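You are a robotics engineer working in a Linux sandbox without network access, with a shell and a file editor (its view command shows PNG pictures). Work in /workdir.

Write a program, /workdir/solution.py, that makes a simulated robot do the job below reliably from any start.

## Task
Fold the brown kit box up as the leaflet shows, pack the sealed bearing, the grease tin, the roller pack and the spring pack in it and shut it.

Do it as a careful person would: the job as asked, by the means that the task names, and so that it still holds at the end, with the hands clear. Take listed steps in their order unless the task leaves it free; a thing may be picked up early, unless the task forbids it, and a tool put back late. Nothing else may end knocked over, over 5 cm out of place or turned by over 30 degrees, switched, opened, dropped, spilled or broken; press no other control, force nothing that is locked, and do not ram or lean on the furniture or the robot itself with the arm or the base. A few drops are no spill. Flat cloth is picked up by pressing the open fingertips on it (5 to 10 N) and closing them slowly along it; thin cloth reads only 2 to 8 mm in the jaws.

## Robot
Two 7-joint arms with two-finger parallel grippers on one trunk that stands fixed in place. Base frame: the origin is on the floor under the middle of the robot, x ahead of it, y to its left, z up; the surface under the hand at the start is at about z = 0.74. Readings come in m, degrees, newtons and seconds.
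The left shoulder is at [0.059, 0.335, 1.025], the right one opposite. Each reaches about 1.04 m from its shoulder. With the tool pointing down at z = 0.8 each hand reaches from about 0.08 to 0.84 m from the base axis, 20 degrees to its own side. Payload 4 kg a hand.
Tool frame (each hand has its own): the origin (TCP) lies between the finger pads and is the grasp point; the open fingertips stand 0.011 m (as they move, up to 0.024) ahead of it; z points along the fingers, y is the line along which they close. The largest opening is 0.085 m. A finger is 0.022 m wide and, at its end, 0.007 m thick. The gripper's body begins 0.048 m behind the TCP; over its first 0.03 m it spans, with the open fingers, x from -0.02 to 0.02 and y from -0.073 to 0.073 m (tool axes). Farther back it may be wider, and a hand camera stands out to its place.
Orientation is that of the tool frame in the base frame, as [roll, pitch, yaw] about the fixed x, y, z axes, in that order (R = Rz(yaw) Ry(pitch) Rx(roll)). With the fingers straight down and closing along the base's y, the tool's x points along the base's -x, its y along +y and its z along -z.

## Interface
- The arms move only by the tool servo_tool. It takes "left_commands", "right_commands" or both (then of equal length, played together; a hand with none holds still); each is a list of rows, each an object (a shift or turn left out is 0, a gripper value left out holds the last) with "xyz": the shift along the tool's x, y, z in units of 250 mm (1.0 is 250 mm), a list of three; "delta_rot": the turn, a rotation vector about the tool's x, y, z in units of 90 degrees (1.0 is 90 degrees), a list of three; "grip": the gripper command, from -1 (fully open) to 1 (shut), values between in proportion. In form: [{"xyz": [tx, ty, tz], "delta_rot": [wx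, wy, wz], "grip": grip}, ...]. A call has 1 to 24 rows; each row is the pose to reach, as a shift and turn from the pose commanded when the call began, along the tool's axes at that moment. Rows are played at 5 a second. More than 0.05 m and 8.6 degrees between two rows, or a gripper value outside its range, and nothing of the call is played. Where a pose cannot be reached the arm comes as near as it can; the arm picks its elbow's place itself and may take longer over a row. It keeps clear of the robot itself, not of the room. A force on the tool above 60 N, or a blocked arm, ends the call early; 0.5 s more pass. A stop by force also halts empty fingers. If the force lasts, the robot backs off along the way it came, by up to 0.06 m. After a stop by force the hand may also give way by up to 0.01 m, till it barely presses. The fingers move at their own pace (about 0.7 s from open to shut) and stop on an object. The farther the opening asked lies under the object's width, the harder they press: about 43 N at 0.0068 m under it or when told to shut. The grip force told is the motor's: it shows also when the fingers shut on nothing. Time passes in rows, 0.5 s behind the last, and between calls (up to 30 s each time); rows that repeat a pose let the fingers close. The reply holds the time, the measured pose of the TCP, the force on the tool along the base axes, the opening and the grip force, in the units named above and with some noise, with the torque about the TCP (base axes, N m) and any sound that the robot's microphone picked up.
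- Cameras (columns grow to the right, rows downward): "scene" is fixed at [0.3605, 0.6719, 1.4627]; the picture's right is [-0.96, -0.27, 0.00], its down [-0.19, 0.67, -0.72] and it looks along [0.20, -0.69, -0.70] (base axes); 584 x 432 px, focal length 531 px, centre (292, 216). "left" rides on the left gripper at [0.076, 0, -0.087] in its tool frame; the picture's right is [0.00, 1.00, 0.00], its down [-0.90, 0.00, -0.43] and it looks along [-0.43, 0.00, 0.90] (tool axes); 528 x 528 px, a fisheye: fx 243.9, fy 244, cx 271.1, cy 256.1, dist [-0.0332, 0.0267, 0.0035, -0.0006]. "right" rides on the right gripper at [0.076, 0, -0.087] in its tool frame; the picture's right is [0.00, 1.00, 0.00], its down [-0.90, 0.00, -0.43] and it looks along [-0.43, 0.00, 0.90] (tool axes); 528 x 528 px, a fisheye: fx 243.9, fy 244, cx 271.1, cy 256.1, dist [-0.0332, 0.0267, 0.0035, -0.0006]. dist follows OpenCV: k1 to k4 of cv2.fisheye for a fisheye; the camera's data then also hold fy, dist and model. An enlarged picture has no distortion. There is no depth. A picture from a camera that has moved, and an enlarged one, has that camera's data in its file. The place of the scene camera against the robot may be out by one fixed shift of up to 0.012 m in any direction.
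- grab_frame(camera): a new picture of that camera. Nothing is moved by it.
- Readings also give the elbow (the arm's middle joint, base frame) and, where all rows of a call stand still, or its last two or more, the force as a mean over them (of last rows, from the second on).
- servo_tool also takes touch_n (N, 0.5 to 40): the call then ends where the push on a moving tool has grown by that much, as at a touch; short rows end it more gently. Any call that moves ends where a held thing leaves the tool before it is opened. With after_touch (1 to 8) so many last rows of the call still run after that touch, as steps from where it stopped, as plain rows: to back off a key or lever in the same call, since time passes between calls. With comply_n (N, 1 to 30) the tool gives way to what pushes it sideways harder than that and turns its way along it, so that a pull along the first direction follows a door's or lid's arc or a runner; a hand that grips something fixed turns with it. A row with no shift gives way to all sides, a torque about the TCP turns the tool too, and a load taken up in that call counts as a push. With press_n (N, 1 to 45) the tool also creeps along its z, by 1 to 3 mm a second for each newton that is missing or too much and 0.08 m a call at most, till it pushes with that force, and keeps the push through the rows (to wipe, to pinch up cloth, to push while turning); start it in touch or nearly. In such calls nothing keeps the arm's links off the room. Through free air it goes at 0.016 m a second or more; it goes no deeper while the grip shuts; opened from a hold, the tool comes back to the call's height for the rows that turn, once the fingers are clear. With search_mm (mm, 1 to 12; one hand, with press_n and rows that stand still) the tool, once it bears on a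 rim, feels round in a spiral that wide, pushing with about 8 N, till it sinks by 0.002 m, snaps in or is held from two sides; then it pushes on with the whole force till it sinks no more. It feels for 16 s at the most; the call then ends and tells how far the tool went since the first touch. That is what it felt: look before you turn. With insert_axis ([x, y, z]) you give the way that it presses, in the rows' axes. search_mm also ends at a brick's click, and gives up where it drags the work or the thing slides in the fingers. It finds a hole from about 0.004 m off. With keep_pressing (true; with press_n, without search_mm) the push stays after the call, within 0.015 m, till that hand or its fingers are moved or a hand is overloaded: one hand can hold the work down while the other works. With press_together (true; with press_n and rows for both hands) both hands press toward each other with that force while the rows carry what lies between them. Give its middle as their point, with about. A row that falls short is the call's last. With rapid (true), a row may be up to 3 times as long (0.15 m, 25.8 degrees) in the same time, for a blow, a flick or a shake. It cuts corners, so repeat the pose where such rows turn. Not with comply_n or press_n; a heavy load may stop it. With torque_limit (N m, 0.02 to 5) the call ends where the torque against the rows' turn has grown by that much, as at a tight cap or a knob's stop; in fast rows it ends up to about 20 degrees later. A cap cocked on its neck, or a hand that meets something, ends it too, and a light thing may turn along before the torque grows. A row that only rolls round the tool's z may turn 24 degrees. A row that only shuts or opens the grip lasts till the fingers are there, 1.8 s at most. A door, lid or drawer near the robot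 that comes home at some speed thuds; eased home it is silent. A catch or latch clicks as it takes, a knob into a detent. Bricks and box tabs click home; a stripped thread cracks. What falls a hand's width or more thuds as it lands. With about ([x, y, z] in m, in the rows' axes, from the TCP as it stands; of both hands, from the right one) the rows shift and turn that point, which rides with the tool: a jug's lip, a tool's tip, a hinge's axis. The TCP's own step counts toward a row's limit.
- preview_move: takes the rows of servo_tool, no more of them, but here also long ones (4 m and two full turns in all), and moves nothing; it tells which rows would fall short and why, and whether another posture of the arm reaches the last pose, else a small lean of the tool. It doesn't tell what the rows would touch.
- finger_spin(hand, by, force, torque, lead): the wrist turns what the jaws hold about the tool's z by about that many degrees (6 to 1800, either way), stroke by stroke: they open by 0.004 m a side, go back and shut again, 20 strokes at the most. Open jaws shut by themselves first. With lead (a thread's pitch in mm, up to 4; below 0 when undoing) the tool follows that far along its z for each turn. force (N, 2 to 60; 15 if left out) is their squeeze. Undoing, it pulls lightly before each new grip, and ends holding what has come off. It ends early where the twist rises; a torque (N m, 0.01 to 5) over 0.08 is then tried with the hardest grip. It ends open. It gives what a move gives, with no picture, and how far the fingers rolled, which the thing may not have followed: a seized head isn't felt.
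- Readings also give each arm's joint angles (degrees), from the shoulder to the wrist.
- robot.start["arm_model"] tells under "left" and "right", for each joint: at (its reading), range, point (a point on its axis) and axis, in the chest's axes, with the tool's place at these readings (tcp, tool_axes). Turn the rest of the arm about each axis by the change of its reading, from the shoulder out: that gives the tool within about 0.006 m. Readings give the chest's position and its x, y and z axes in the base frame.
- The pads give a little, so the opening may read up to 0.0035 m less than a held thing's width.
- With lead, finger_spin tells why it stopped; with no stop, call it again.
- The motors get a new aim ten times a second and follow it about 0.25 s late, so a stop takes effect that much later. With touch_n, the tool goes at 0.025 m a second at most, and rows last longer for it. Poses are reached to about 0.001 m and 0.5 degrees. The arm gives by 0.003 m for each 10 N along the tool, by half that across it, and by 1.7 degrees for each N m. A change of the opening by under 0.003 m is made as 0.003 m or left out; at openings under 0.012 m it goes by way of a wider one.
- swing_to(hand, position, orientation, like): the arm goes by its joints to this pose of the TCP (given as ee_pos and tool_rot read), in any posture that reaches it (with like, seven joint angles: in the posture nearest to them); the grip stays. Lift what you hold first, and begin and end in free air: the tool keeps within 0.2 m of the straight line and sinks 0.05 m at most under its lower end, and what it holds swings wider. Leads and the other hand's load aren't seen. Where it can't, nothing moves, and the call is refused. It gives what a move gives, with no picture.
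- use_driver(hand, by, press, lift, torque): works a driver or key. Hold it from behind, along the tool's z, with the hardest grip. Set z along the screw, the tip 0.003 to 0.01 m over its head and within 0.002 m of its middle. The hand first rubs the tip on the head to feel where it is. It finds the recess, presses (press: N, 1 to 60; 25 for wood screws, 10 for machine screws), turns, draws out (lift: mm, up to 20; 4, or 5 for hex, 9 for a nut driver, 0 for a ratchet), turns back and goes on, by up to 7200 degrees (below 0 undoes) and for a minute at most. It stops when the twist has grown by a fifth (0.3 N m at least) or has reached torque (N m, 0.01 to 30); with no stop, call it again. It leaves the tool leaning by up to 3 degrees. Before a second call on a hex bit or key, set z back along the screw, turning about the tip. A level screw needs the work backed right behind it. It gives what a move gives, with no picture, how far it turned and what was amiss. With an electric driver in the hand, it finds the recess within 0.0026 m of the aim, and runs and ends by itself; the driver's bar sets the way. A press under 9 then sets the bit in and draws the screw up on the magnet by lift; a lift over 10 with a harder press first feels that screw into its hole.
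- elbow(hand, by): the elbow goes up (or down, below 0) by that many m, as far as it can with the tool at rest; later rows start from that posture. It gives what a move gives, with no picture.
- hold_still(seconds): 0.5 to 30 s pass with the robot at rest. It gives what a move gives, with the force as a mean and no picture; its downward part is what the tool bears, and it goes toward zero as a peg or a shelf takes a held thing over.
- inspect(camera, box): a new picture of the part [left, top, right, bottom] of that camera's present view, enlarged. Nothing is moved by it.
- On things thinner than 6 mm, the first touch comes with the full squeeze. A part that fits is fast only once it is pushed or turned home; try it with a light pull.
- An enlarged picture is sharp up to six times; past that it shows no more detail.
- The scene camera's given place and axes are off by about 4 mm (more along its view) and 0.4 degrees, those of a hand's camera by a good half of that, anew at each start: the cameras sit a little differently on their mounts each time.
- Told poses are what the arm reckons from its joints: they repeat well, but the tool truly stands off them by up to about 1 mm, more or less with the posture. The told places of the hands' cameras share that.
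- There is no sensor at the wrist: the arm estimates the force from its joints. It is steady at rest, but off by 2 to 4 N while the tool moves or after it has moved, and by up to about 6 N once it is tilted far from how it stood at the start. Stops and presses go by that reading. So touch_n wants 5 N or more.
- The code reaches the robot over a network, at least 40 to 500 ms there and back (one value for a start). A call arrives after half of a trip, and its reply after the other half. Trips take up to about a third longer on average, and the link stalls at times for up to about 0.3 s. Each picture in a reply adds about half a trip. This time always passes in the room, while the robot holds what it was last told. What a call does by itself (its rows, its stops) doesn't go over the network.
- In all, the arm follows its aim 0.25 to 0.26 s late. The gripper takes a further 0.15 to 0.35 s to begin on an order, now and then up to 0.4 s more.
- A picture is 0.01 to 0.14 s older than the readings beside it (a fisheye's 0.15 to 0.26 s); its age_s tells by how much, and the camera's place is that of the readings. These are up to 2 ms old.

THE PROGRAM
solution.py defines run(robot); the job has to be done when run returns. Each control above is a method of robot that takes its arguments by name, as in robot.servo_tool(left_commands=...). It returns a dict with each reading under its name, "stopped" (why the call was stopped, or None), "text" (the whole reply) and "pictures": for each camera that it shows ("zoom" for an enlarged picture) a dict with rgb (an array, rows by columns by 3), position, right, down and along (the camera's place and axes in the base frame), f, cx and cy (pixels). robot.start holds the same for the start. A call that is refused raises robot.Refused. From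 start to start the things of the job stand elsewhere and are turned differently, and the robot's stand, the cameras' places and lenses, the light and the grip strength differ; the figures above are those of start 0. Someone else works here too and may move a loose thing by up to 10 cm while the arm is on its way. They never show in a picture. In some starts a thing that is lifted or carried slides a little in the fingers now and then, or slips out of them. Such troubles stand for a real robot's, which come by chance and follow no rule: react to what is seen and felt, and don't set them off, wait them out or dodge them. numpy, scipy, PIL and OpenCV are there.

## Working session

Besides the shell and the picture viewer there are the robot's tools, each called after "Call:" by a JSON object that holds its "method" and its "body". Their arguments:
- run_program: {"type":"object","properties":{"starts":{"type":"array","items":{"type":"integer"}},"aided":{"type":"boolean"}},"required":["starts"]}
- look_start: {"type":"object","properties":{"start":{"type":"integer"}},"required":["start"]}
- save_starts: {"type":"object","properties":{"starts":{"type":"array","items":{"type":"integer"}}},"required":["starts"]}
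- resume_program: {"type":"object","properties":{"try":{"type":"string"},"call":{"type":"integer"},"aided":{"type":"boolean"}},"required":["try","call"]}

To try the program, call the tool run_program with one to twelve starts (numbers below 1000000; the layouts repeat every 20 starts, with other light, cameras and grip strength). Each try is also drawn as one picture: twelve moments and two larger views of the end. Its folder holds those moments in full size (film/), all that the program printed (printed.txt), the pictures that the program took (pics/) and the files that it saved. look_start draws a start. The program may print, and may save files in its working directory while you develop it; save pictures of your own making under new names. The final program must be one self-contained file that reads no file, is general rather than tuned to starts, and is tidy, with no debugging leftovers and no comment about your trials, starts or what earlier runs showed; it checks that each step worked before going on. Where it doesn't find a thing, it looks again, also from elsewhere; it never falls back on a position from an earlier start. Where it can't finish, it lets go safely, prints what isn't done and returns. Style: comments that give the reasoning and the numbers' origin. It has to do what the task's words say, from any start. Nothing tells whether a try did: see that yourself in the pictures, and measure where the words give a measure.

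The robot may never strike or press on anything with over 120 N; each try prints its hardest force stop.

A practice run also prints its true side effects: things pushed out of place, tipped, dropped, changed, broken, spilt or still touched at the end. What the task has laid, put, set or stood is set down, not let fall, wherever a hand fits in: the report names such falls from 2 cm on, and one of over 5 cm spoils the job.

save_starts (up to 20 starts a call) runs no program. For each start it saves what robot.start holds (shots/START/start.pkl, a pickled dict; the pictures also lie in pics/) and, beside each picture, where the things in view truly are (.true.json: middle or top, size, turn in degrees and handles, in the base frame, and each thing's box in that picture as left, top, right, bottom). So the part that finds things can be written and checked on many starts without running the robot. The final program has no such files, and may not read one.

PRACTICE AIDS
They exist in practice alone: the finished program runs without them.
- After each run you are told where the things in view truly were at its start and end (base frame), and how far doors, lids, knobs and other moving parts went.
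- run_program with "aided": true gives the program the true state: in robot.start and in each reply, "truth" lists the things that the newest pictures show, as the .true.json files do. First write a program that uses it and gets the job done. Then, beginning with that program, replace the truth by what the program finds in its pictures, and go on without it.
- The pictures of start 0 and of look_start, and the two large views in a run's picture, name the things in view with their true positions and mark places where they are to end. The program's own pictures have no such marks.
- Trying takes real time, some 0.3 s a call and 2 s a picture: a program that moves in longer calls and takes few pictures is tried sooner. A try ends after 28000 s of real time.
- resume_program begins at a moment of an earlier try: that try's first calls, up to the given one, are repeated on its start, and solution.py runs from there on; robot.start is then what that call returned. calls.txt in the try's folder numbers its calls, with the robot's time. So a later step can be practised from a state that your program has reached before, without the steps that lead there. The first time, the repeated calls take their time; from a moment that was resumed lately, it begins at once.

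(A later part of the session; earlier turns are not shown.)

```bash
cd /workdir; cp /tmp/p4_old.py p4_plan.py; ./mk.sh; cat mk.sh; wc -l solution.py; awk 'length>120' solution.py | wc -l; python3 -m pyflakes solution.py; sed -n 1,500p solution.py
```

```text
#!/bin/bash
cat p1_core.py p2_see.py p3_bench.py p4_plan.py p5_job.py p6_steps.py "$@" > solution.py; python3 -m py_compile solution.py; python3 -m pyflakes solution.py 2>/dev/null | grep -v redefinition
true
1670 solution.py
0
"""Fold the kit box as its leaflet shows, pack the four parts and shut it.

Lengths are in mm and angles in degrees.  "World" is the base frame with z counted
from the bench top.  The box frame stands on the bench under the middle of the box's
floor: v runs from the lid to the front wall, u across the box, away from the robot.
"""
from collections import namedtuple
from contextlib import suppress

import cv2
import numpy as np
from scipy.optimize import least_squares
from scipy.spatial.transform import Rotation

BENCH = np.array([0.0, 0.0, 740.0])     # the bench top in the base frame
HANDS = ("left", "right")
OPEN, SHUT = 85.0, 0.0                  # openings of the jaws


class Trouble(Exception):
    """A step cannot be finished; the text says what is left undone."""


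class Missed(Trouble):
    """A hand did not meet what it expected; it backs out, looks and tries again."""


def sin(a):
    return np.sin(np.radians(a))


def cos(a):
    return np.cos(np.radians(a))


def turn(axis, a):
    """Rotation matrix of a degrees about a unit axis."""
    x, y, z = axis
    k = np.array([[0, -z, y], [z, 0, -x], [-y, x, 0]], float)
    return np.eye(3) + sin(a) * k + (1 - cos(a)) * k @ k


X, Y, Z = np.eye(3)


def wrap(a, period=360.0):
    return (a + period / 2) % period - period / 2


# ------------------------------------------------------------------ moving the hands

Pose = namedtuple("Pose", "p R w")      # TCP, tool axes, opening


def down(azimuth=0.0, lean_u=0.0, lean_v=0.0):
    """Tool axes with the fingers down, the camera toward azimuth (0: +u, 90: +v) and
    the wrist leaning toward +u and +v.  The jaws close across the azimuth."""
    return turn(Y, lean_u) @ turn(X, -lean_v) @ turn(Z, azimuth) @ np.diag([1.0, -1.0, -1.0])


def tip_ahead(w):
    """How far the fingertips stand ahead of the TCP at opening w: they ride on 57 mm
    links, from 11 mm when open to 24 mm when shut."""
    def link(opening):
        return np.sqrt(57.15 ** 2 - (opening / 2 - 5.3) ** 2)
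    return 11 + 0.95 * (link(w) - link(OPEN))


def tip(point, axes, w=SHUT, finger=0):
    """The pose that puts a fingertip at point: the end of the pad on the tool's +y or -y
    side (finger 1 or -1), or the middle between the two (0)."""
    return Pose(np.array(point, float) - axes @ (0, finger * w / 2, tip_ahead(w)), axes, w)


def fingertips(pose):
    return pose.p + pose.R[:, 2] * tip_ahead(pose.w)


def shifted(pose, by):
    return pose._replace(p=pose.p + by)


def turn_between(a, b):
    """The rotation vector from pose a to pose b, in a's axes."""
    return Rotation.from_matrix(a.R.T @ b.R).as_rotvec(degrees=True)


def mismatch(a, b):
    """How far two poses differ; a degree counts as a millimetre."""
    return np.linalg.norm(b.p - a.p) + np.linalg.norm(turn_between(a, b))


def between(a, b, share):
    return Pose(a.p + (b.p - a.p) * share,
                a.R @ Rotation.from_rotvec(turn_between(a, b) * share, degrees=True).as_matrix(),
                a.w + (b.w - a.w) * share)


class Frame(namedtuple("Frame", "x y yaw")):
    """A frame that lies on the bench; it converts points and poses."""

    @property
    def R(self):
        return turn(Z, self.yaw)

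    def world(self, what):
        if isinstance(what, Pose):
            return Pose(self.world(what.p), self.R @ what.R, what.w)
        return np.asarray(what, float) @ self.R.T + (self.x, self.y, 0)

    def local(self, what):
        if isinstance(what, Pose):
            return Pose(self.local(what.p), self.R.T @ what.R, what.w)
        return (np.asarray(what, float) - (self.x, self.y, 0)) @ self.R

    def toward(self, other, share):
        return Frame(*(np.array(self) + (np.array(other) - self) * share))


WORLD = Frame(0.0, 0.0, 0.0)


def apart(a, b):
    return np.hypot(a.x - b.x, a.y - b.y)


class Arms:
    """Plays paths of absolute poses.  The robot's rows count from the pose last
    commanded, so that pose is kept here as the aim."""

    def __init__(self, robot):
        self.robot = robot
        self.reply = robot.start
        self.aim = {hand: self.measured(hand) for hand in HANDS}
        self.heard = ""

    def measured(self, hand):
        r = self.reply
        return Pose(np.array(r[hand + "_ee_pos"]) * 1000 - BENCH,
                    Rotation.from_euler("xyz", r[hand + "_tool_rot"], degrees=True).as_matrix(),
                    min(r[hand + "_opening"] * 1000, OPEN))

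    def force(self, hand):
        return np.array(self.reply[hand + "_contact_force"])

    def lag(self, hand):
        """How far something keeps the tool from its aim: 2 to 3 N for each mm."""
        return self.measured(hand).p - self.aim[hand].p

    def take_reading_as_aim(self, hand):
        self.aim[hand] = self.measured(hand)._replace(w=self.aim[hand].w)

    def swing(self, hand, pose, like):
        self.reply = self.robot.swing_to(
            hand=hand, position=((pose.p + BENCH) / 1000).tolist(), like=like,
            orientation=Rotation.from_matrix(pose.R).as_euler("xyz", degrees=True).tolist())
        self.aim[hand] = pose._replace(w=self.aim[hand].w)

    def cut(self, paths, step, step_turn):
        """Cuts the paths into rows of at most step mm and step_turn degrees; the hands
        reach their n-th waypoints together."""
        rows = {hand: [self.aim[hand]] for hand in paths}
        for i in range(max(map(len, paths.values()))):
            legs = {hand: (rows[hand][-1], path[min(i, len(path) - 1)]) for hand, path in paths.items()}
            n = max(max(np.linalg.norm(b.p - a.p) / step, np.linalg.norm(turn_between(a, b)) / step_turn, 1)
                    for a, b in legs.values())
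            n = int(np.ceil(n - 1e-6))
            for hand, (a, b) in legs.items():
                rows[hand] += [between(a, b, (k + 1) / n) for k in range(n)]
        return {hand: poses[1:] for hand, poses in rows.items()}

    def commands(self, hand, poses):
        aim = self.aim[hand]
        rows = [{"xyz": (aim.R.T @ (pose.p - aim.p) / 250).tolist(),
                 "delta_rot": (turn_between(aim, pose) / 90).tolist()} for pose in poses]
        if any(abs(pose.w - aim.w) > 1e-6 for pose in poses):
            for row, pose in zip(rows, poses):
                row["grip"] = float(np.clip(1 - 2 * pose.w / OPEN, -1, 1))
        return rows

    def move(self, frame, step=35.0, step_turn=7.0, settle=0, touch=None, carrying=False, **paths):
        """Moves the hands through waypoints given in frame, e.g. left=[a, b], right=[c], and stands
        for settle more rows.  False if a push of touch N ended it, or the load left the jaws."""
        paths = {hand: [frame.world(pose) for pose in path] for hand, path in paths.items()}
        rows = {hand: poses + poses[-1:] * settle for hand, poses in self.cut(paths, step, step_turn).items()}
        breaks = 0
        while any(rows.values()):
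            # 22 rows of 7 degrees keep a call's turn under the half turn that a row can name.
            part = {hand: poses[:22] for hand, poses in rows.items()}
            orders = {hand + "_commands": self.commands(hand, poses) for hand, poses in part.items()}
            self.reply = self.robot.servo_tool(**orders, **({"touch_n": touch} if touch else {}))
            self.heard += "".join(line for line in self.reply["text"].split("\n") if line.startswith("heard"))
            stopped = self.reply["stopped"] or ""
            if not stopped and "out of reach" not in self.reply["text"]:
                for hand in part:
                    self.aim[hand], rows[hand] = part[hand][-1], rows[hand][22:]
                continue
            # The call has ended early, and the robot now aims at where it is.
            reached = np.argmin(sum(np.array([mismatch(pose, self.measured(hand)) for pose in poses])
                                    for hand, poses in part.items()))
            for hand in HANDS:
                if stopped and hand not in rows:    # so does a hand that only holds; it has to press again
                    rows[hand] = part[hand] = [self.aim[hand]] * max(map(len, rows.values()))
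                if hand in rows:
                    self.aim[hand] = self.measured(hand)._replace(w=part[hand][reached].w)
            slid, breaks = "left the tool" in stopped, breaks + 1
            if carrying if slid else stopped and touch:
                return False
            if not stopped and all(mismatch(poses[-1], self.aim[hand]) < 6 for hand, poses in rows.items()):
                break
            if stopped and not slid or breaks > 8:
                raise Missed("a move could not be finished")
            # Card that slides through the jaws is part of folding it, and the row after
            # one that was out of reach need not be.
            rows = self.cut({hand: poses[reached + 1:] or poses[-1:] for hand, poses in rows.items()}, step, step_turn)
        return True


# ------------------------------------------------------------------ pictures

OWN_HAND = np.array([(171, 285), (371, 285), (528, 460), (528, 528), (0, 528), (0, 470)], np.int32)


class Unreadable(Exception):
    """A picture shows too little of the bench, or is too bright, to tell colours in it."""


class Picture:
    """A hand camera's picture: its geometry, and which pixels show bench and which card."""

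    def __init__(self, data, mount):
        self.data = data
        self.mount = mount              # the camera's error on its mount: shift, turn
        # The open gripper fills the picture's lower middle, and the lens's circle cuts its corners.
        lens = cv2.circle(np.zeros(data["rgb"].shape[:2], np.uint8), (int(data["cx"]), int(data["cy"])), 272, 1, -1)
        self.open_view = cv2.fillPoly(lens, [OWN_HAND], 0) > 0
        rgb = cv2.GaussianBlur(data["rgb"].astype(np.float32), (0, 0), 0.7) + 4
        # Ratios of the colours do not change with shade.  A warm or cool cast shifts red
        # and blue against each other, so their sum still picks out the green bench, and
        # the bench's own tint then serves as the white balance.
        red, blue = np.log(rgb[..., 0] / rgb[..., 1]), np.log(rgb[..., 2] / rgb[..., 1])
        green = (abs(red + blue + 0.23) < 0.09) & (rgb[..., 1] > 50) & self.open_view
        if green.sum() < 3000:
            raise Unreadable
        # Some card passes that test too, but it is warmer by 0.46.
        green &= abs(red - blue - np.percentile((red - blue)[green], 12)) < 0.2
        if np.median(rgb[..., 1][green]) > 238:
            raise Unreadable
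        self.red, self.blue = red - np.median(red[green]), blue - np.median(blue[green])
        self.light = rgb[..., 1] / np.median(rgb[..., 1][green])
        # Against the bench, grey lies at (0.15, 0.08) and the card at (0.28, -0.16) or beyond.
        self.bench = (self.red < 0.075) & (abs(self.blue) < 0.13) & (self.red > -0.12) & (self.light > 0.3)
        self.card = ((self.red > 0.16) & (self.red < 0.6) & (self.light > 0.25)
                     & (self.blue < 0.12 - 0.75 * self.red) & (self.blue > -0.2 - self.red))
        # In a bright picture the card's red is cut off, but it still lacks blue.
        self.card |= (rgb[..., 0] > 252) & (self.red > 0.02) & (abs(self.blue + 0.2) < 0.1)
        # Where it is cut off, white paper takes the bench's tint; the bench is 1.22 times its median at most.
        self.bench &= ~self.card & (self.light < 1.3) & (rgb[..., 0] < 252)
        self.warmth = self.red - 0.5 * self.blue
        # Card in deep shade or glare loses its colour, so such pixels tell nothing.
        self.not_card = self.bench | (self.open_view & (self.warmth < 0.2) & (self.light > 0.4) & (rgb.max(2) < 245))
        self.evidence = self.card.astype(np.float32) - self.not_card

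    def place(self, mount=None):
        """The camera's position and its axes (rows: right, down, along)."""
        mount = self.mount if mount is None else mount
        axes = np.array([self.data[k] for k in ("right", "down", "along")])
        return (np.array(self.data["position"]) * 1000 - BENCH + mount[:3] @ axes,
                Rotation.from_rotvec(mount[3:], degrees=True).as_matrix() @ axes)

    def project(self, points, mount=None):
        """Pixels of world points, by OpenCV's fisheye model."""
        position, axes = self.place(mount)
        c, d = (points - position) @ axes.T, self.data
        r = np.hypot(c[..., 0], c[..., 1]) + 1e-9
        t = np.minimum(np.arctan2(r, c[..., 2]), 1.6)
        k = t * (1 + sum(a * t ** (2 * i + 2) for i, a in enumerate(d["dist"]))) / r
        return np.stack([d["cx"] + d["f"] * k * c[..., 0], d["cy"] + d["fy"] * k * c[..., 1]], -1)

    @staticmethod
    def at(layer, pixels):
        """A layer's values at an array of pixels (rows, columns, 2); 0 outside the picture."""
        return cv2.remap(layer.astype(np.float32, copy=False), pixels.astype(np.float32), None, cv2.INTER_LINEAR)

    def silhouette(self, outlines):
        """The pixels that the given closed outlines (world points) cover."""
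        mask = np.zeros(self.card.shape, np.uint8)
        pixels = np.rint(self.project(np.concatenate(outlines)) * 8).astype(np.int32)
        for polygon in np.split(pixels, np.cumsum([len(o) for o in outlines])[:-1]):
            cv2.fillPoly(mask, [polygon], 1, shift=3)
        return mask


# ------------------------------------------------------------------ the box

CARD = 3.0                              # thickness
SIDE = {1: "far", -1: "near"}
END = {1: "front", -1: "back"}
Panel = namedtuple("Panel", "parent hinge outward outline")


def blank_panels():
    """The kit box's cut, as measured on the flat blank in enlarged pictures: for each panel
    its parent, a point of its crease, the way it lies from there, and its corners."""
    def whole(half):
        return half + [(-u, v) for u, v in half[::-1]]

    panels = {
        "floor": (None, (0, 0), (0, 1), whole([(81.5, -86.5), (81.5, 86.5)])),
        "front wall": ("floor", (0, 86.5), (0, 1), whole([(81.5, 86.5), (81.5, 135.7)])),
        "wall top": ("front wall", (0, 135.7), (0, 1), whole([(78, 135.7), (78, 142.5)])),
        "inner wall": ("wall top", (0, 142.5), (0, 1), whole(
            [(77.5, 142.5), (75, 188), (62, 188), (60, 191), (30, 191), (28, 188)])),
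        "back wall": ("floor", (0, -86.5), (0, -1), whole([(81.5, -135.5), (81.5, -86.5)])),
        "lid": ("back wall", (0, -135.5), (0, -1), whole([(77, -298.4), (77, -135.5)])),
        "flap": ("lid", (0, -298.4), (0, -1), whole([(60, -338.4), (71, -298.4)])),
    }
    for s, name in SIDE.items():
        def sided(corners):
            return [(s * u, v) for u, v in corners]
        panels[name + " side"] = ("floor", (s * 81.5, 0), (s, 0), sided(
            [(81.5, -83.2), (129.3, -83.2), (129.3, 83.2), (81.5, 83.2)]))
        panels[name + " wing"] = ("lid", (s * 77, 0), (s, 0), sided(
            [(77, -290.5), (117, -275.3), (117, -188), (104, -163.5), (94, -151), (85, -144.5), (77, -143)]))
        for e, end in ((1, 142), (-1, 138.5)):
            panels[f"{name} {END[e]} ear"] = (name + " side", (0, e * 83.2), (0, e), sided(
                [(u, e * v) for u, v in ((83.5, 83.2), (127.7, 83.2), (127.3, 122), (117.5, end), (83.5, end))]))
    return {name: Panel(parent, np.array([*hinge, CARD / 2]), np.array([*outward, 0.0]), np.array(corners, float))
            for name, (parent, hinge, outward, corners) in panels.items()}


def rim(corners, spacing, start=0.0):
    """Points along a closed outline, and the outline's direction at each."""
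    corners = np.asarray(corners, float)
    points, directions = [], []
    for a, b in zip(corners, np.roll(corners, -1, 0)):
        length = np.linalg.norm(b - a)
        n = int(np.ceil(length / spacing))
        points += [a + (b - a) * (i + start) / n for i in range(n)]
        directions += [(b - a) / length] * n
    return np.array(points), np.array(directions)


def with_z(points, z):
    return np.column_stack([points, np.full(len(points), float(z))])


PANELS = blank_panels()
CREASES = [name for name in PANELS if name != "floor"]
POSE = ["x", "y", "yaw"]
BORDERS = {name: rim(panel.outline, 20.0)[0] for name, panel in PANELS.items()}    # the fisheye bends lines
RIMS = {name: rim(panel.outline, 5.0, 0.5) for name, panel in PANELS.items()}


def placements(box):
    """Each panel's rotation and shift from the flat blank into the world.  A box is a
    dict of its x, y and yaw and the angle of every crease."""
    placed = {"floor": (turn(Z, box["yaw"]), np.array([box["x"], box["y"], 0.0]))}
    for name in CREASES:
        panel = PANELS[name]
        R, t = placed[panel.parent]
        fold = turn((panel.outward[1], -panel.outward[0], 0), box[name])
        placed[name] = R @ fold, R @ (panel.hinge - fold @ panel.hinge) + t
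    return placed


def faces(box, heights=(0, CARD)):
    """World outlines of the panels' faces."""
    return [with_z(BORDERS[name], z) @ R.T + t for name, (R, t) in placements(box).items() for z in heights]


def box_height(box):
    return max(face[:, 2].max() for face in faces(box))


def overlap(box, pictures):
    """Card pixels that the box would cover, less those that show something else."""
    outlines = faces(box, (CARD / 2,))
    return sum(float(np.vdot(p.silhouette(outlines), p.evidence)) for p in pictures)


Edges = namedtuple("Edges", "picture panel point pixel normal")


def find_edges(box, picture, reach):
    """Follows the box's expected silhouette and finds, within reach pixels across it,
    where the card ends."""
    mask = picture.silhouette(faces(box))
    panels, points, pixels, normals = [], [], [], []
    for index, (name, (R, t)) in enumerate(placements(box).items()):
        flat, direction = RIMS[name]
        low, high, along = with_z(flat, 0), with_z(flat, CARD), with_z(direction, 0)
        a, b, ahead = (picture.project(q @ R.T + t) for q in (low, high, low + along))
        normal = (ahead - a)[:, ::-1] * (1, -1)
        normal /= np.linalg.norm(normal, axis=1, keepdims=True) + 1e-9
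        # Outward is where the silhouette ends; of the two faces, the outer one makes the edge.
        either = picture.at(mask, (a + b)[:, None] / 2 + np.array([-3.5, 3.5])[:, None] * normal[:, None])
        normal *= np.sign(either[:, :1] - either[:, 1:])
        upper = (((b - a) * normal).sum(1) > 0)[:, None]
        keep = abs(either[:, 0] - either[:, 1]) > 0.9
        panels += [index] * keep.sum()
        points.append(np.where(upper, high, low)[keep])
        pixels.append(np.where(upper, b, a)[keep])
        normals.append(normal[keep])
    panels, (points, pixels, normals) = np.array(panels, int), map(np.concatenate, (points, pixels, normals))
    if not len(panels):
        return Edges(picture, panels, points, pixels, normals)
    steps = np.arange(-reach - 3, reach + 3.1, 0.5)
    line = pixels[:, None] + steps[:, None] * normals[:, None]
    card, other, warmth = (picture.at(layer, line) for layer in (picture.card, picture.not_card, picture.warmth))
    # An edge has card 3 pixels before it and none 3 pixels after it; the steepest fall counts.
    fall = (warmth[:, 4:-8] - warmth[:, 8:-4]) * ((card[:, :-12] > 0.5) & (other[:, 12:] > 0.5))
    best = np.argmax(fall - 0.002 * abs(steps[6:-6]), 1)
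    rows = np.arange(len(best))
    around = warmth[rows[:, None], best[:, None] + np.arange(13)]
    share = (around - around[:, -1:]) / np.maximum(around[:, :1] - around[:, -1:], 0.05)
    offset = steps[best] + 0.5 * (np.clip(share, 0, 1).sum(1) - 0.5)
    ok = fall[rows, best] > 0.1
    return Edges(picture, panels[ok], points[ok], (pixels + offset[:, None] * normals)[ok], normals[ok])


def edge_errors(placed, edges, mount=None):
    """How many pixels the model's edges lie outside those found."""
    R, t = (np.array(part)[edges.panel] for part in zip(*placed.values()))
    world = np.einsum("nij,nj->ni", R, edges.point) + t
    return ((edges.picture.project(world, mount) - edges.pixel) * edges.normal).sum(1)


def climb(score, guess, steps, rounds):
    """Pattern search over the keys of steps, which are halved from round to round."""
    best = score(guess)
    for scale in 0.5 ** np.arange(rounds):
        better = True
        while better:
            better = False
            for key, step in steps.items():
                for way in (1, -1):
                    option = dict(guess, **{key: guess[key] + way * step * scale})
                    value = score(option)
                    if value > best + 1:
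                        guess, best, better = option, value, True
                        break
    return guess


def refine(box, pictures, creases=(), mounts=()):
    """Fits the box's pose, the given creases and camera mounts to the edges in the pictures.
    Returns the box and how many edge points bear it out."""
    keys = POSE + list(creases)
    n = len(keys) + 1
    # What is known beforehand: a crease to 5 degrees, a mount to 2.5 mm and 0.25 degrees.
    spread = np.array([20, 20, 10] + [5] * len(creases) + [0.5] + ([2.5] * 3 + [0.25] * 3) * len(mounts))
    before = np.array([box[k] for k in keys] + [0.5] + [0] * 6 * len(mounts))
    z = np.concatenate([before[:n], *mounts])
    for reach in (7, 3, 2):
        found = [find_edges(box, p, reach) for p in pictures]

        def errors(z):
            placed = placements(dict(box, **dict(zip(keys, z))))
            option = {id(mount): z[n + 6 * i:n + 6 * i + 6] for i, mount in enumerate(mounts)}
            # z[n - 1]: blur makes the bright card look about half a pixel wider all round.
            return np.concatenate([edge_errors(placed, e, option.get(id(e.picture.mount))) + z[n - 1]
                                   for e in found] + [(z - before) / spread])

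        fit = least_squares(errors, z, loss="cauchy", f_scale=reach / 4, x_scale=spread, max_nfev=15,
                            bounds=(before - 5 * spread, before + 5 * spread))
        z = fit.x
        box = dict(box, **dict(zip(keys, z)))
        for i, mount in enumerate(mounts):
            mount[:] = z[n + 6 * i:n + 6 * i + 6]
    return box, int((abs(fit.fun[:-len(z)]) < 1).sum())


def misfit(box, pictures):
    """The share of the box's silhouette in which the pictures show bare bench instead."""
    masks = [p.silhouette(faces(box)) > 0 for p in pictures]
    bare = sum(p.bench[m].sum() for p, m in zip(pictures, masks))
    return bare / max(1, bare + sum(p.card[m].sum() for p, m in zip(pictures, masks)))


def track(box, pictures, moved=()):
    """Finds the box again, from where it was; the creases in moved may be at any angle."""
    def score(option):
        return overlap(option, pictures)

    expected = box
    for stride in (8, 40):              # the second, wide search is for a box that was pushed away
        for _ in range(2):
            for name in moved:
                # The weak pull toward the expected angle decides where the pictures cannot.
                box = max((dict(box, **{name: a}) for a in [box[name], *range(0, 111, 6)]),
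                          key=lambda option: score(option) - abs(option[name] - expected[name]))
            box = climb(score, box, dict(x=stride, y=stride, yaw=stride / 4), 3 if stride == 8 else 5)
        loose = [name for name in CREASES if name in moved or (5 < box[name] < 85 and name != "wall top")]
        box, support = refine(box, pictures, loose)
        if support > 100 and misfit(box, pictures) < 0.03:
            return box
    return None
python3.13: No module named pyflakes
```

```bash
cd /workdir; sed -n 500,910p solution.py
```

```text
# ------------------------------------------------------------------ the bench and the parts

CELL = 4.0                              # of the top view, which covers all that the arms reach
CORNER = np.array([100.0, -700.0])
GRID = np.dstack([*(np.mgrid[:225, :350] * CELL + CORNER[:, None, None]), np.zeros((225, 350))])


def disc(diameter):
    n = int(diameter / CELL) // 2 * 2 + 1
    return cv2.getStructuringElement(cv2.MORPH_ELLIPSE, (n, n))


def opened(mask, diameter):
    """What is left of a top view without its parts narrower than diameter."""
    return cv2.morphologyEx(mask.astype(np.uint8), cv2.MORPH_OPEN, disc(diameter)) > 0


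def distance_from(mask):
    """Each cell's distance from a region of the top view, negative inside it."""
    def to_zero(m):
        return np.minimum(cv2.distanceTransform(m.astype(np.uint8), cv2.DIST_L2, 5), 200)
    return (to_zero(~mask) - to_zero(mask)) * CELL


def look_up(top_view, points):
    cell = np.rint((points[..., :2] - CORNER) / CELL).astype(int)
    return top_view[cell[..., 0].clip(0, GRID.shape[0] - 1), cell[..., 1].clip(0, GRID.shape[1] - 1)]


def top_view(pictures, layer):
    """The cells for which layer(picture) holds in any of the pictures."""
    return np.any([p.at(layer(p), p.project(GRID)) > 0.5 for p in pictures], 0)


def covered(outlines):
    """The cells under the given closed outlines."""
    mask = np.zeros(GRID.shape[:2], np.uint8)
    for outline in outlines:
        cv2.fillPoly(mask, [np.rint((outline[:, 1::-1] - CORNER[::-1]) / CELL).astype(np.int32)], 1)
    return mask > 0


def blobs(mask):
    count, labels = cv2.connectedComponents(mask.astype(np.uint8))
    return [GRID[labels == i][:, :2] for i in range(1, count)]


def find_blank(pictures):
    """The flat blank: the largest patch of card, lid toward either end of its long axis."""
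    patches = blobs(opened(top_view(pictures, lambda p: p.card), 40))
    near_bench = distance_from(opened(top_view(pictures, lambda p: p.bench), 30)) < 60
    if not patches:
        return None
    patch = max(patches, key=lambda cells: look_up(near_bench, cells).sum())
    axis = np.linalg.eigh(np.cov(patch.T))[1][:, 1]
    guesses = []
    for v in (axis, -axis):
        x, y = patch.mean(0) + 60 * v   # the floor's middle lies 60 mm before the blank's
        guess = dict(dict.fromkeys(CREASES, 0.0), x=x, y=y, yaw=np.degrees(np.arctan2(-v[0], v[1])))
        guesses.append(climb(lambda b: overlap(b, pictures), guess, dict(x=16, y=16, yaw=4), 3))
    return max(guesses, key=lambda b: overlap(b, pictures))


def round_colours(picture):
    """The tin is yellow, and a third of the bearing is black."""
    return (picture.blue < -0.6) | (picture.light < 0.55)


def pack_colours(picture):
    """A quarter of a pack, the rim round its label, is blue or orange."""
    return (picture.blue > 0.25) | ((picture.red > 0.45) & (picture.blue < -0.2))


# The bearing (52 x 18) and the tin (49 x 20) are handled alike, and so are the two packs.
Kind = namedtuple("Kind", "name outline height width radius colours")
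ROUND = Kind("round part", 25.3 * np.array([(cos(a), sin(a)) for a in range(0, 360, 20)]), 19, 50, 26, round_colours)
PACK = Kind("pack", np.array([(28, 18), (-28, 18), (-28, -18), (28, -18)], float), 22, 36, 33, pack_colours)
Part = namedtuple("Part", "kind x y yaw")


def part_points(part, z):
    return Frame(*part[1:]).world(with_z(part.kind.outline, z))


def on_box(picture, box):
    """The pixels that show card where the box is expected."""
    return picture.card & (cv2.dilate(picture.silhouette(faces(box)), np.ones((5, 5))) > 0)


class PartFinder:
    """Finds parts on the bench or in the box.  For each picture it keeps a layer that holds 1 for
    a foreign thing, -1 for bench or box and 0 where nothing can be told."""

    def __init__(self, pictures, box, outline):
        self.pictures, self.outline, self.layers, self.parts = pictures, outline, [], []
        raised = [face for face in faces(box) if face[:, 2].max() > 15]
        for picture in pictures:
            # The orange pack is redder than card, but for a thin line where it blurs into its label.
            bare = picture.bench | (on_box(picture, box) & (picture.red < 0.43))
            bare = cv2.morphologyEx(bare.astype(np.uint8), cv2.MORPH_OPEN, np.ones((3, 3))) > 0
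            layer = np.where(bare, -1, 1) * picture.silhouette([outline])
            if raised:                  # card that stands up may hide a part
                layer[bare & (picture.silhouette(raised) > 0)] = 0
            self.layers.append((layer * picture.open_view).astype(np.float32))

    def windows(self, part, scale=1.0):
        """For each picture, the layer round the part, and a mask: 2 on its top, 1 on its sides."""
        frame, outline = Frame(*part[1:]), part.kind.outline * scale
        corners = frame.world(np.vstack([with_z(outline, part.kind.height), with_z(outline, 0)]))
        for picture, layer in zip(self.pictures, self.layers):
            pixels = np.rint(picture.project(corners) * 8).astype(np.int32)
            left, top = np.maximum(pixels.min(0) // 8, 0)
            right, bottom = np.maximum(pixels.max(0) // 8 + 2, 0)
            window, pixels = layer[top:bottom, left:right], pixels - (8 * left, 8 * top)
            if window.size:
                mask = cv2.fillConvexPoly(np.zeros(window.shape, np.uint8), cv2.convexHull(pixels), 1, shift=3)
                yield window, cv2.fillConvexPoly(mask, pixels[:len(outline)], 2, shift=3)

    def score(self, part):
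        # Polished sides mirror the bench, so a side that looks bare does not count against.
        return sum(window[mask == 2].sum() + (window[mask == 1] > 0).sum() for window, mask in self.windows(part))

    def fit(self, guess):
        steps = dict(x=4, y=4, **({"yaw": 12} if guess.kind is PACK else {}))
        return Part(**climb(lambda option: self.score(Part(**option)), guess._asdict(), steps, 4))

    def fills(self, part):
        """Whether something covers the part's top, but for the bearing's bore."""
        top = np.concatenate([[]] + [window[mask == 2] for window, mask in self.windows(part)])
        return top.sum() > max(100, 0.55 * abs(top).sum(), 0.3 * len(top))

    def stands_alone(self, part):
        own, more = (np.concatenate([[]] + [window[mask > 0] for window, mask in self.windows(part, scale)]) > 0
                     for scale in (1, 1.5))
        return more.sum() - own.sum() < 0.4 * (len(more) - len(own))

    def coloured(self, part):
        """Whether the part shows its kind's colours, which a corner of a sign or of the leaflet lacks."""
        outlines = [part_points(part, z) for z in (0, 10, part.kind.height)]
        shown = []
        for picture in self.pictures:
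            where = np.any([picture.silhouette([outline]) for outline in outlines], 0) & picture.open_view
            shown += list(part.kind.colours(picture)[where])
        return sum(shown) > 0.08 * len(shown)

    def accept(self, part):
        """Notes the part and takes it out of the layers, where it would hide its neighbours' shape."""
        self.parts.append(part)
        for window, mask in self.windows(part, 1.08):
            window[(mask > 0) & (window > 0)] = 0

    def confirm(self, expected, within, gain):
        """Accepts the parts that still lie about where they are expected.  Neighbours blur a part's
        outline, so it counts as shifted only if that raises its score by the factor gain."""
        for guess in expected:
            part = self.fit(guess)
            if self.score(part) < gain * self.score(guess):
                part = guess
            if apart(part, guess) < within and self.fills(part) and self.coloured(part):
                self.accept(part)
        return self.parts

    def search(self):
        """Adds all other parts.  Their tops are about 20 mm high, so at that height they show
        in the same place from every side; leads are too thin to fill 36 mm."""
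        votes = np.array([p.at(layer, p.project(GRID + 20 * Z)) for p, layer in zip(self.pictures, self.layers)])
        solid = (votes.max(0) > 0.5) & (votes.min(0) > -0.5)
        filled = cv2.filter2D(solid.astype(np.float32), -1, disc(36) / disc(36).sum())
        for cells in blobs((filled > 0.6) & covered([self.outline])):
            # Parts that lie close together make one blob, so they are taken off it one by one.
            while 0 < len(cells) * CELL ** 2 < 12000:
                spot = cells[np.argmax(look_up(cv2.blur(filled, (5, 5)), cells))]
                guesses = [Part(ROUND, *spot, 0)] + [Part(PACK, *spot, yaw) for yaw in range(0, 180, 45)]
                part = max(filter(self.coloured, map(self.fit, guesses)), key=self.score, default=None)
                if (part and self.fills(part) and self.stands_alone(part)
                        and all(apart(part, other) > 30 for other in self.parts)):
                    self.accept(part)
                cells = cells[np.linalg.norm(cells - spot, axis=1) > 42]
        return self.parts


class Bench:
    """A top view of the bench: where it ends, and how far each cell is from what stands on it."""

    def __init__(self, pictures, box, expected):
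        bare = opened(top_view(pictures, lambda p: p.bench), 8)
        hull = cv2.convexHull(np.argwhere(opened(bare, 30)).astype(np.int32))[:, 0]
        self.outline = with_z(rim(hull * CELL + CORNER, 20.0)[0], 0)
        self.inside = -distance_from(covered([self.outline]))
        taken = (self.inside > 0) & ~bare & ~top_view(pictures, lambda p: on_box(p, box))
        taken &= distance_from(covered(faces(box))) > 10
        # Whatever is broad, or may go on out of sight, may be tall like the leaflet; leads lie flat.
        self.clear_of_tall = distance_from(opened(taken | (self.inside <= 0), 80) & (self.inside > 16))
        finder = PartFinder(pictures, box, self.outline)
        finder.confirm(expected, 8, 1.12)
        found = [part for part in finder.search() if look_up(self.clear_of_tall, np.array(part[1:3])) > 0]
        # The kit has two of each kind; anything else of their size lies farther off.
        found.sort(key=lambda part: np.hypot(part.x - box["x"], part.y - box["y"]))
        self.parts = [part for kind in (PACK, ROUND) for part in [p for p in found if p.kind is kind][:2]]
        taken &= (self.inside > 8) & (distance_from(covered([part_points(part, 0) for part in self.parts])) > 18)
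        self.clear = np.minimum(distance_from(taken), self.clear_of_tall)


# ------------------------------------------------------------------ poses at the box, and room for them

def on_lid(back, lid, along, off=0.0, u=0.0):
    """The point so far along the lid and off its inner face, for these angles of the back
    wall's and the lid's creases."""
    slope = back + lid
    return np.array([u, -86.5 - 49 * cos(back) - along * cos(slope) + off * sin(slope),
                     1.5 + 49 * sin(back) + along * sin(slope) + off * cos(slope)])


def wing_grip(s, back, lid, fold, w, short=0.0):
    """Jaws on the wing of side s, 20 mm from its crease, or so far short of that.  They come
    from the lid's free end along the crease, turned 6 degrees outward to pass the flap, so
    that rolling the wrist folds the wing."""
    along, inward = np.array([0, -cos(60), sin(60)]), np.array([0, sin(60), cos(60)])
    wing = s * cos(fold) * X + sin(fold) * inward
    z, x = -(along * cos(6) + wing * sin(6)), s * (wing * cos(6) - along * sin(6))
    return tip(on_lid(back, lid, 128, u=s * 77) + 20 * wing - short * z, np.column_stack([x, np.cross(z, x), z]), w)


def wing_pusher(s, u, back, lid, off):
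    """A shut finger beside the wing of side s.  It has to cross the wing's edge, nearly upright:
    pushing on the slanting face would only wedge the lid forward.  So the wrists lean forward
    while the lid lies back, and lean apart only as they come close."""
    lean_u, lean_v = np.interp(u, (84, 100), (13, 4)), np.interp(back + lid, (70, 110), (0, -20))
    return tip(on_lid(back, lid, 105, off, s * u), down(0, s * lean_u, lean_v + 20 * (s < 0)))


WRIST = 309.0                           # how far the wrist joint lies behind the TCP, by the arm's model


def hand_balls(pose):
    """Centres and radii of balls that enclose the gripper, its camera and the wrist, as the
    other hand's camera shows them."""
    t, y = tip_ahead(pose.w), pose.w / 2
    balls = [(0, 0, -80, 34), (0, 0, -105, 39), (0, 0, -135, 40), (82, 0, -100, 27), (55, 0, -122, 18),
             (-42, 0, -112, 26)] + [(0, 0, z, 42) for z in range(-165, -290, -40)]
    for s in (1, -1):
        balls += [(x, s * (y + 3.5), t - z, 7) for x in (-5, 5) for z in (7, 24)]
        balls += [(0, s * (y + 11), t - 42, 15), (0, s * (0.75 * y + 24), t - 62, 16),
                  (0, s * (0.35 * y + 44), -72, 18), (56, s * 20, -157, 30)]
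    balls = np.array(balls + [(0, 0, -WRIST, 52)], float)
    return pose.p + balls[:, :3] @ pose.R.T, balls[:, 3]


SHOULDER = {"left": np.array([59.0, 335, 285]), "right": np.array([59.0, -335, 285])}


def overreach(hand, wrist):
    """How far the wrist lies outside its good range.  The upper arm measures 421 mm and the forearm
    314, so the elbow is stretched at 735 mm from the shoulder and doubled up at 245.  The upper arm
    also keeps 12 degrees off the vertical, where the shoulder would wind round to its stop."""
    distance, from_above = (np.linalg.norm(wrist - SHOULDER[hand] - z * Z, axis=-1) for z in (0, 421))
    return np.max([distance - 715, 280 - distance, 400 - from_above, 0 * distance], 0)


def within_reach(hand, pose):
    """The pose, leaning about its fingertips as little as it takes to bring the wrist into range."""
    point = fingertips(pose)
    outward = (point - SHOULDER[hand]) * (1, 1, 0)
    across = np.cross(Z, outward / np.linalg.norm(outward))
    leans = (tip(point, turn(across, a) @ pose.R, pose.w) for a in sorted(range(-30, 31), key=abs))
    return min(leans, key=lambda lean: overreach(hand, lean.p - WRIST * lean.R[:, 2]))


def intrusion(bench, centres, radii):
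    """How far balls reach into tall things.  The leaflet leans back by 20 degrees, and
    nothing on the bench is higher than its 270 mm."""
    height = centres[..., 2]
    depth = radii + 12 - look_up(bench.clear_of_tall, centres) - height * sin(20)
    return np.maximum(depth * (height - radii < 280), 0).max(-1)


def patch(u, v):
    """Points 16 mm apart or less that cover a rectangle of the bench."""
    return with_z(np.stack(np.meshgrid(*(np.linspace(a, b, int(np.ceil((b - a) / 16)) + 1) for a, b in (u, v))),
                           -1).reshape(-1, 2), 0)


# What a stage of the job needs: the hands' outermost poses, the ground that the card covers,
# the ground that fingers sweep, and the ground where a part could not be picked up.
Needs = namedtuple("Needs", "poses card fingers shadow")
LID_GROUND = np.vstack([patch((-117, 117), (-290, -140)), patch((-70, 70), (-338, -290))])
LID_NEEDS = Needs(
    [("right", tip((0, -365, 14), down(0, 0, -45))), ("right", tip((0, -110, 36), down(0, 0, -30))),
     ("right", tip((60, -113, 26), down(-90), 44)), ("left", tip((15, 83, 22), down(0, 15), 40))]
    + [("right", wing_grip(s, back, 0, 0, 70, short)) for s in SIDE for back, short in ((28, 87), (60, 0))]
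    + [("right" if s > 0 else "left", wing_pusher(s, *stop))
       for s in SIDE for stop in ((130, 40, 18, 17), (82, 40, 18, 29), (82, 90, 62, 29))],
    np.vstack([patch((-85, 85), (-140, 88)), LID_GROUND]),
    patch((-20, 20), (-385, -338)),
    np.vstack([patch((-115, 115), (-140, 125)), patch((-150, 150), (-375, -140))]))
TRAY_NEEDS = Needs(
    [("left", tip((s * 137, 0, 0), down(90, s * 3), OPEN, s)) for s in SIDE]
    + [("left", tip((140, 0, 15), down(90, 3))), ("left", tip((0, 200, 3), down(0, 0, 30), 34, -1)),
       ("right", tip((40, 0, 3), down(0, 10, -35))), ("left", tip((123, 97, 26), down(90), 44, -1)),
       ("right", tip((123, -97, 26), down(-90), 44, 1))],
    np.vstack([patch((-129, 129), (-140, 142)), patch((-78, 78), (142, 191)), LID_GROUND]),
    np.vstack([patch((-165, 165), (-16, 16)), patch((-20, 20), (191, 235))]),
    np.zeros((0, 3)))


def in_the_way(parts, ground):
    return [part for part in parts if np.linalg.norm(ground[:, :2] - part[1:3], axis=1).min() < part.kind.radius + 8]


def ground_needed(now, place, stages):
    """The ground that the box sweeps on its way from now to place, and that the stages need there."""
    return np.vstack([now.toward(place, share).world(stages[0].card) for share in np.linspace(0.125, 1, 8)]
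                     + [place.world(np.vstack(needs[2:])) for needs in stages])


def place_cost(bench, now, place, stages):
    """What speaks against doing the stages with the box at place, in mm of dragging it."""
    flaws = 0.0
    for needs, weight in zip(stages, (1, 0.2)):     # the box can be moved again for a later stage
        for hand, pose in needs.poses:
            centres, radii = hand_balls(pose)
            centres = place.world(centres)
            flaws += weight * (overreach(hand, centres[-1]) + intrusion(bench, centres, radii))
        flaws += weight * max(0, 8 - look_up(bench.clear, place.world(needs.fingers)).min())
    swept = np.vstack([now.toward(place, share).world(stages[0].card) for share in (0.25, 0.5, 0.75, 1)])
    flaws += max(0, min(8, look_up(bench.clear, now.world(stages[0].card)).min()) - look_up(bench.clear, swept).min())
    # The floor has to lie on the bench, and the lid's first half too.
    flaws += max(0, 10 - look_up(bench.inside, place.world(patch((-82, 82), (-135, 110)))).min())
    # The wrists' roll allows 15 degrees of yaw at most.
    flaws += 10 * max(0, abs(place.yaw) - 15)
    way = apart(place, now) + 3 * abs(place.yaw - now.yaw)
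    moved = in_the_way(bench.parts, ground_needed(now, place, stages))
    return 40 * flaws + way + 60 * (way > 0) + 3 * abs(place.yaw) + 120 * len(moved)


def best_place(bench, now, stages):
    """Where the box should lie for the stages: now, if moving it gains nothing."""
    def score(option):
        return -place_cost(bench, now, Frame(**option), stages)

    seeds = sorted((dict(x=x, y=y, yaw=0.0) for x in range(400, 581, 30) for y in range(-20, 221, 40)), key=score)
    places = [Frame(**climb(score, seed, dict(x=16, y=16, yaw=6), 3)) for seed in seeds[-2:] + [now._asdict()]]
    return min([now] + places, key=lambda place: place_cost(bench, now, place, stages))


def parking_spot(bench, part, hand, ground):
    """The nearest spot for a part that is off the given ground and leaves room for the jaws."""
    taken = np.zeros(GRID.shape[:2], bool)
    cells = np.rint((ground[:, :2] - CORNER) / CELL).astype(int)
    taken[cells[:, 0].clip(0, taken.shape[0] - 1), cells[:, 1].clip(0, taken.shape[1] - 1)] = True
    others = covered([part_points(other, 0) for other in bench.parts if other is not part])
    room = np.min([distance_from(taken) - part.kind.radius - 16, distance_from(others) - 60, bench.inside - 36,
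                   bench.clear - 48, bench.clear_of_tall - 70, -overreach(hand, GRID + 520 * Z)], 0)
    cost = np.linalg.norm(GRID[..., :2] - part[1:3], axis=2) - 40 * room
    return GRID[np.unravel_index(np.argmin(cost), cost.shape)]


def solid_points(box, parts):
    """Points on the card and on the parts, for a hand to keep clear of."""
    points = [part_points(part, part.kind.height) for part in parts]
    for name, (R, t) in placements(box).items():
        corners = PANELS[name].outline
        points.append((patch(*zip(corners.min(0), corners.max(0))) + CARD / 2 * Z) @ R.T + t)
    points = np.vstack(points)
    return points[points[:, 2] > 8]


def clearance(centres, radii, points):
    return (np.linalg.norm(centres[:, None] - points, axis=2) - radii[:, None]).min(initial=100.0)


GRIP_HEIGHT = 5.0                       # of the fingertips above a part's underside


def best_grip(bench, box, part):
    """The hand, the frame at the part and the tool's axes in it that give the jaws most room."""
    points = solid_points(box, [other for other in bench.parts if apart(other, part) > 25])
    azimuths = range(-180, 180, 15) if part.kind is ROUND else wrap(part.yaw + np.array([0, 180]))
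    grips = []
    for hand in HANDS:
        outward = np.degrees(np.arctan2(*(np.array(part[1:3]) - SHOULDER[hand][:2])[::-1]))
        for frame in (Frame(part.x, part.y, float(a)) for a in azimuths):
            pose = within_reach(hand, frame.world(tip((0, 0, GRIP_HEIGHT), down(), part.kind.width + 16)))
            centres, radii = hand_balls(pose)
            # The wrist's roll ends about where the camera faces the arm's own shoulder.
            flaws = (overreach(hand, centres[-1]) + intrusion(bench, centres, radii)
                     + max(0, abs(frame.yaw - outward) - 135) + max(0, 8 - clearance(centres, radii, points)))
            # A lean that sets one finger lower than the other is worse than one across that.
            lean = abs(pose.R[2, :2]) @ (400, 1600)
            cost = 40 * flaws + lean + 0.2 * abs(frame.yaw) + abs(part.y - SHOULDER[hand][1])
            grips.append((cost, hand, frame, frame.local(pose).R))
    return min(grips, key=lambda grip: grip[0])[1:]


def carrying_height(box, part, axes, start, end):
    """The lowest height of the fingertips at which hand and part pass over the box."""
    points = solid_points(box, [])
    for height in range(40, 250, 15):
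        centres, radii = hand_balls(tip((0, 0, height), axes, part.kind.width))
        centres = np.vstack([centres, with_z(rim(part.kind.outline, 12.0)[0], height - GRIP_HEIGHT)])
        radii = np.pad(radii, (0, len(centres) - len(radii)))
        # The points lie 16 mm apart, so the card between them may be 4 mm nearer.
        if all(clearance(start.toward(end, share).world(centres), radii, points) > 16
               for share in np.linspace(0, 1, 40)):
            break
    return height


# ------------------------------------------------------------------ the job
```

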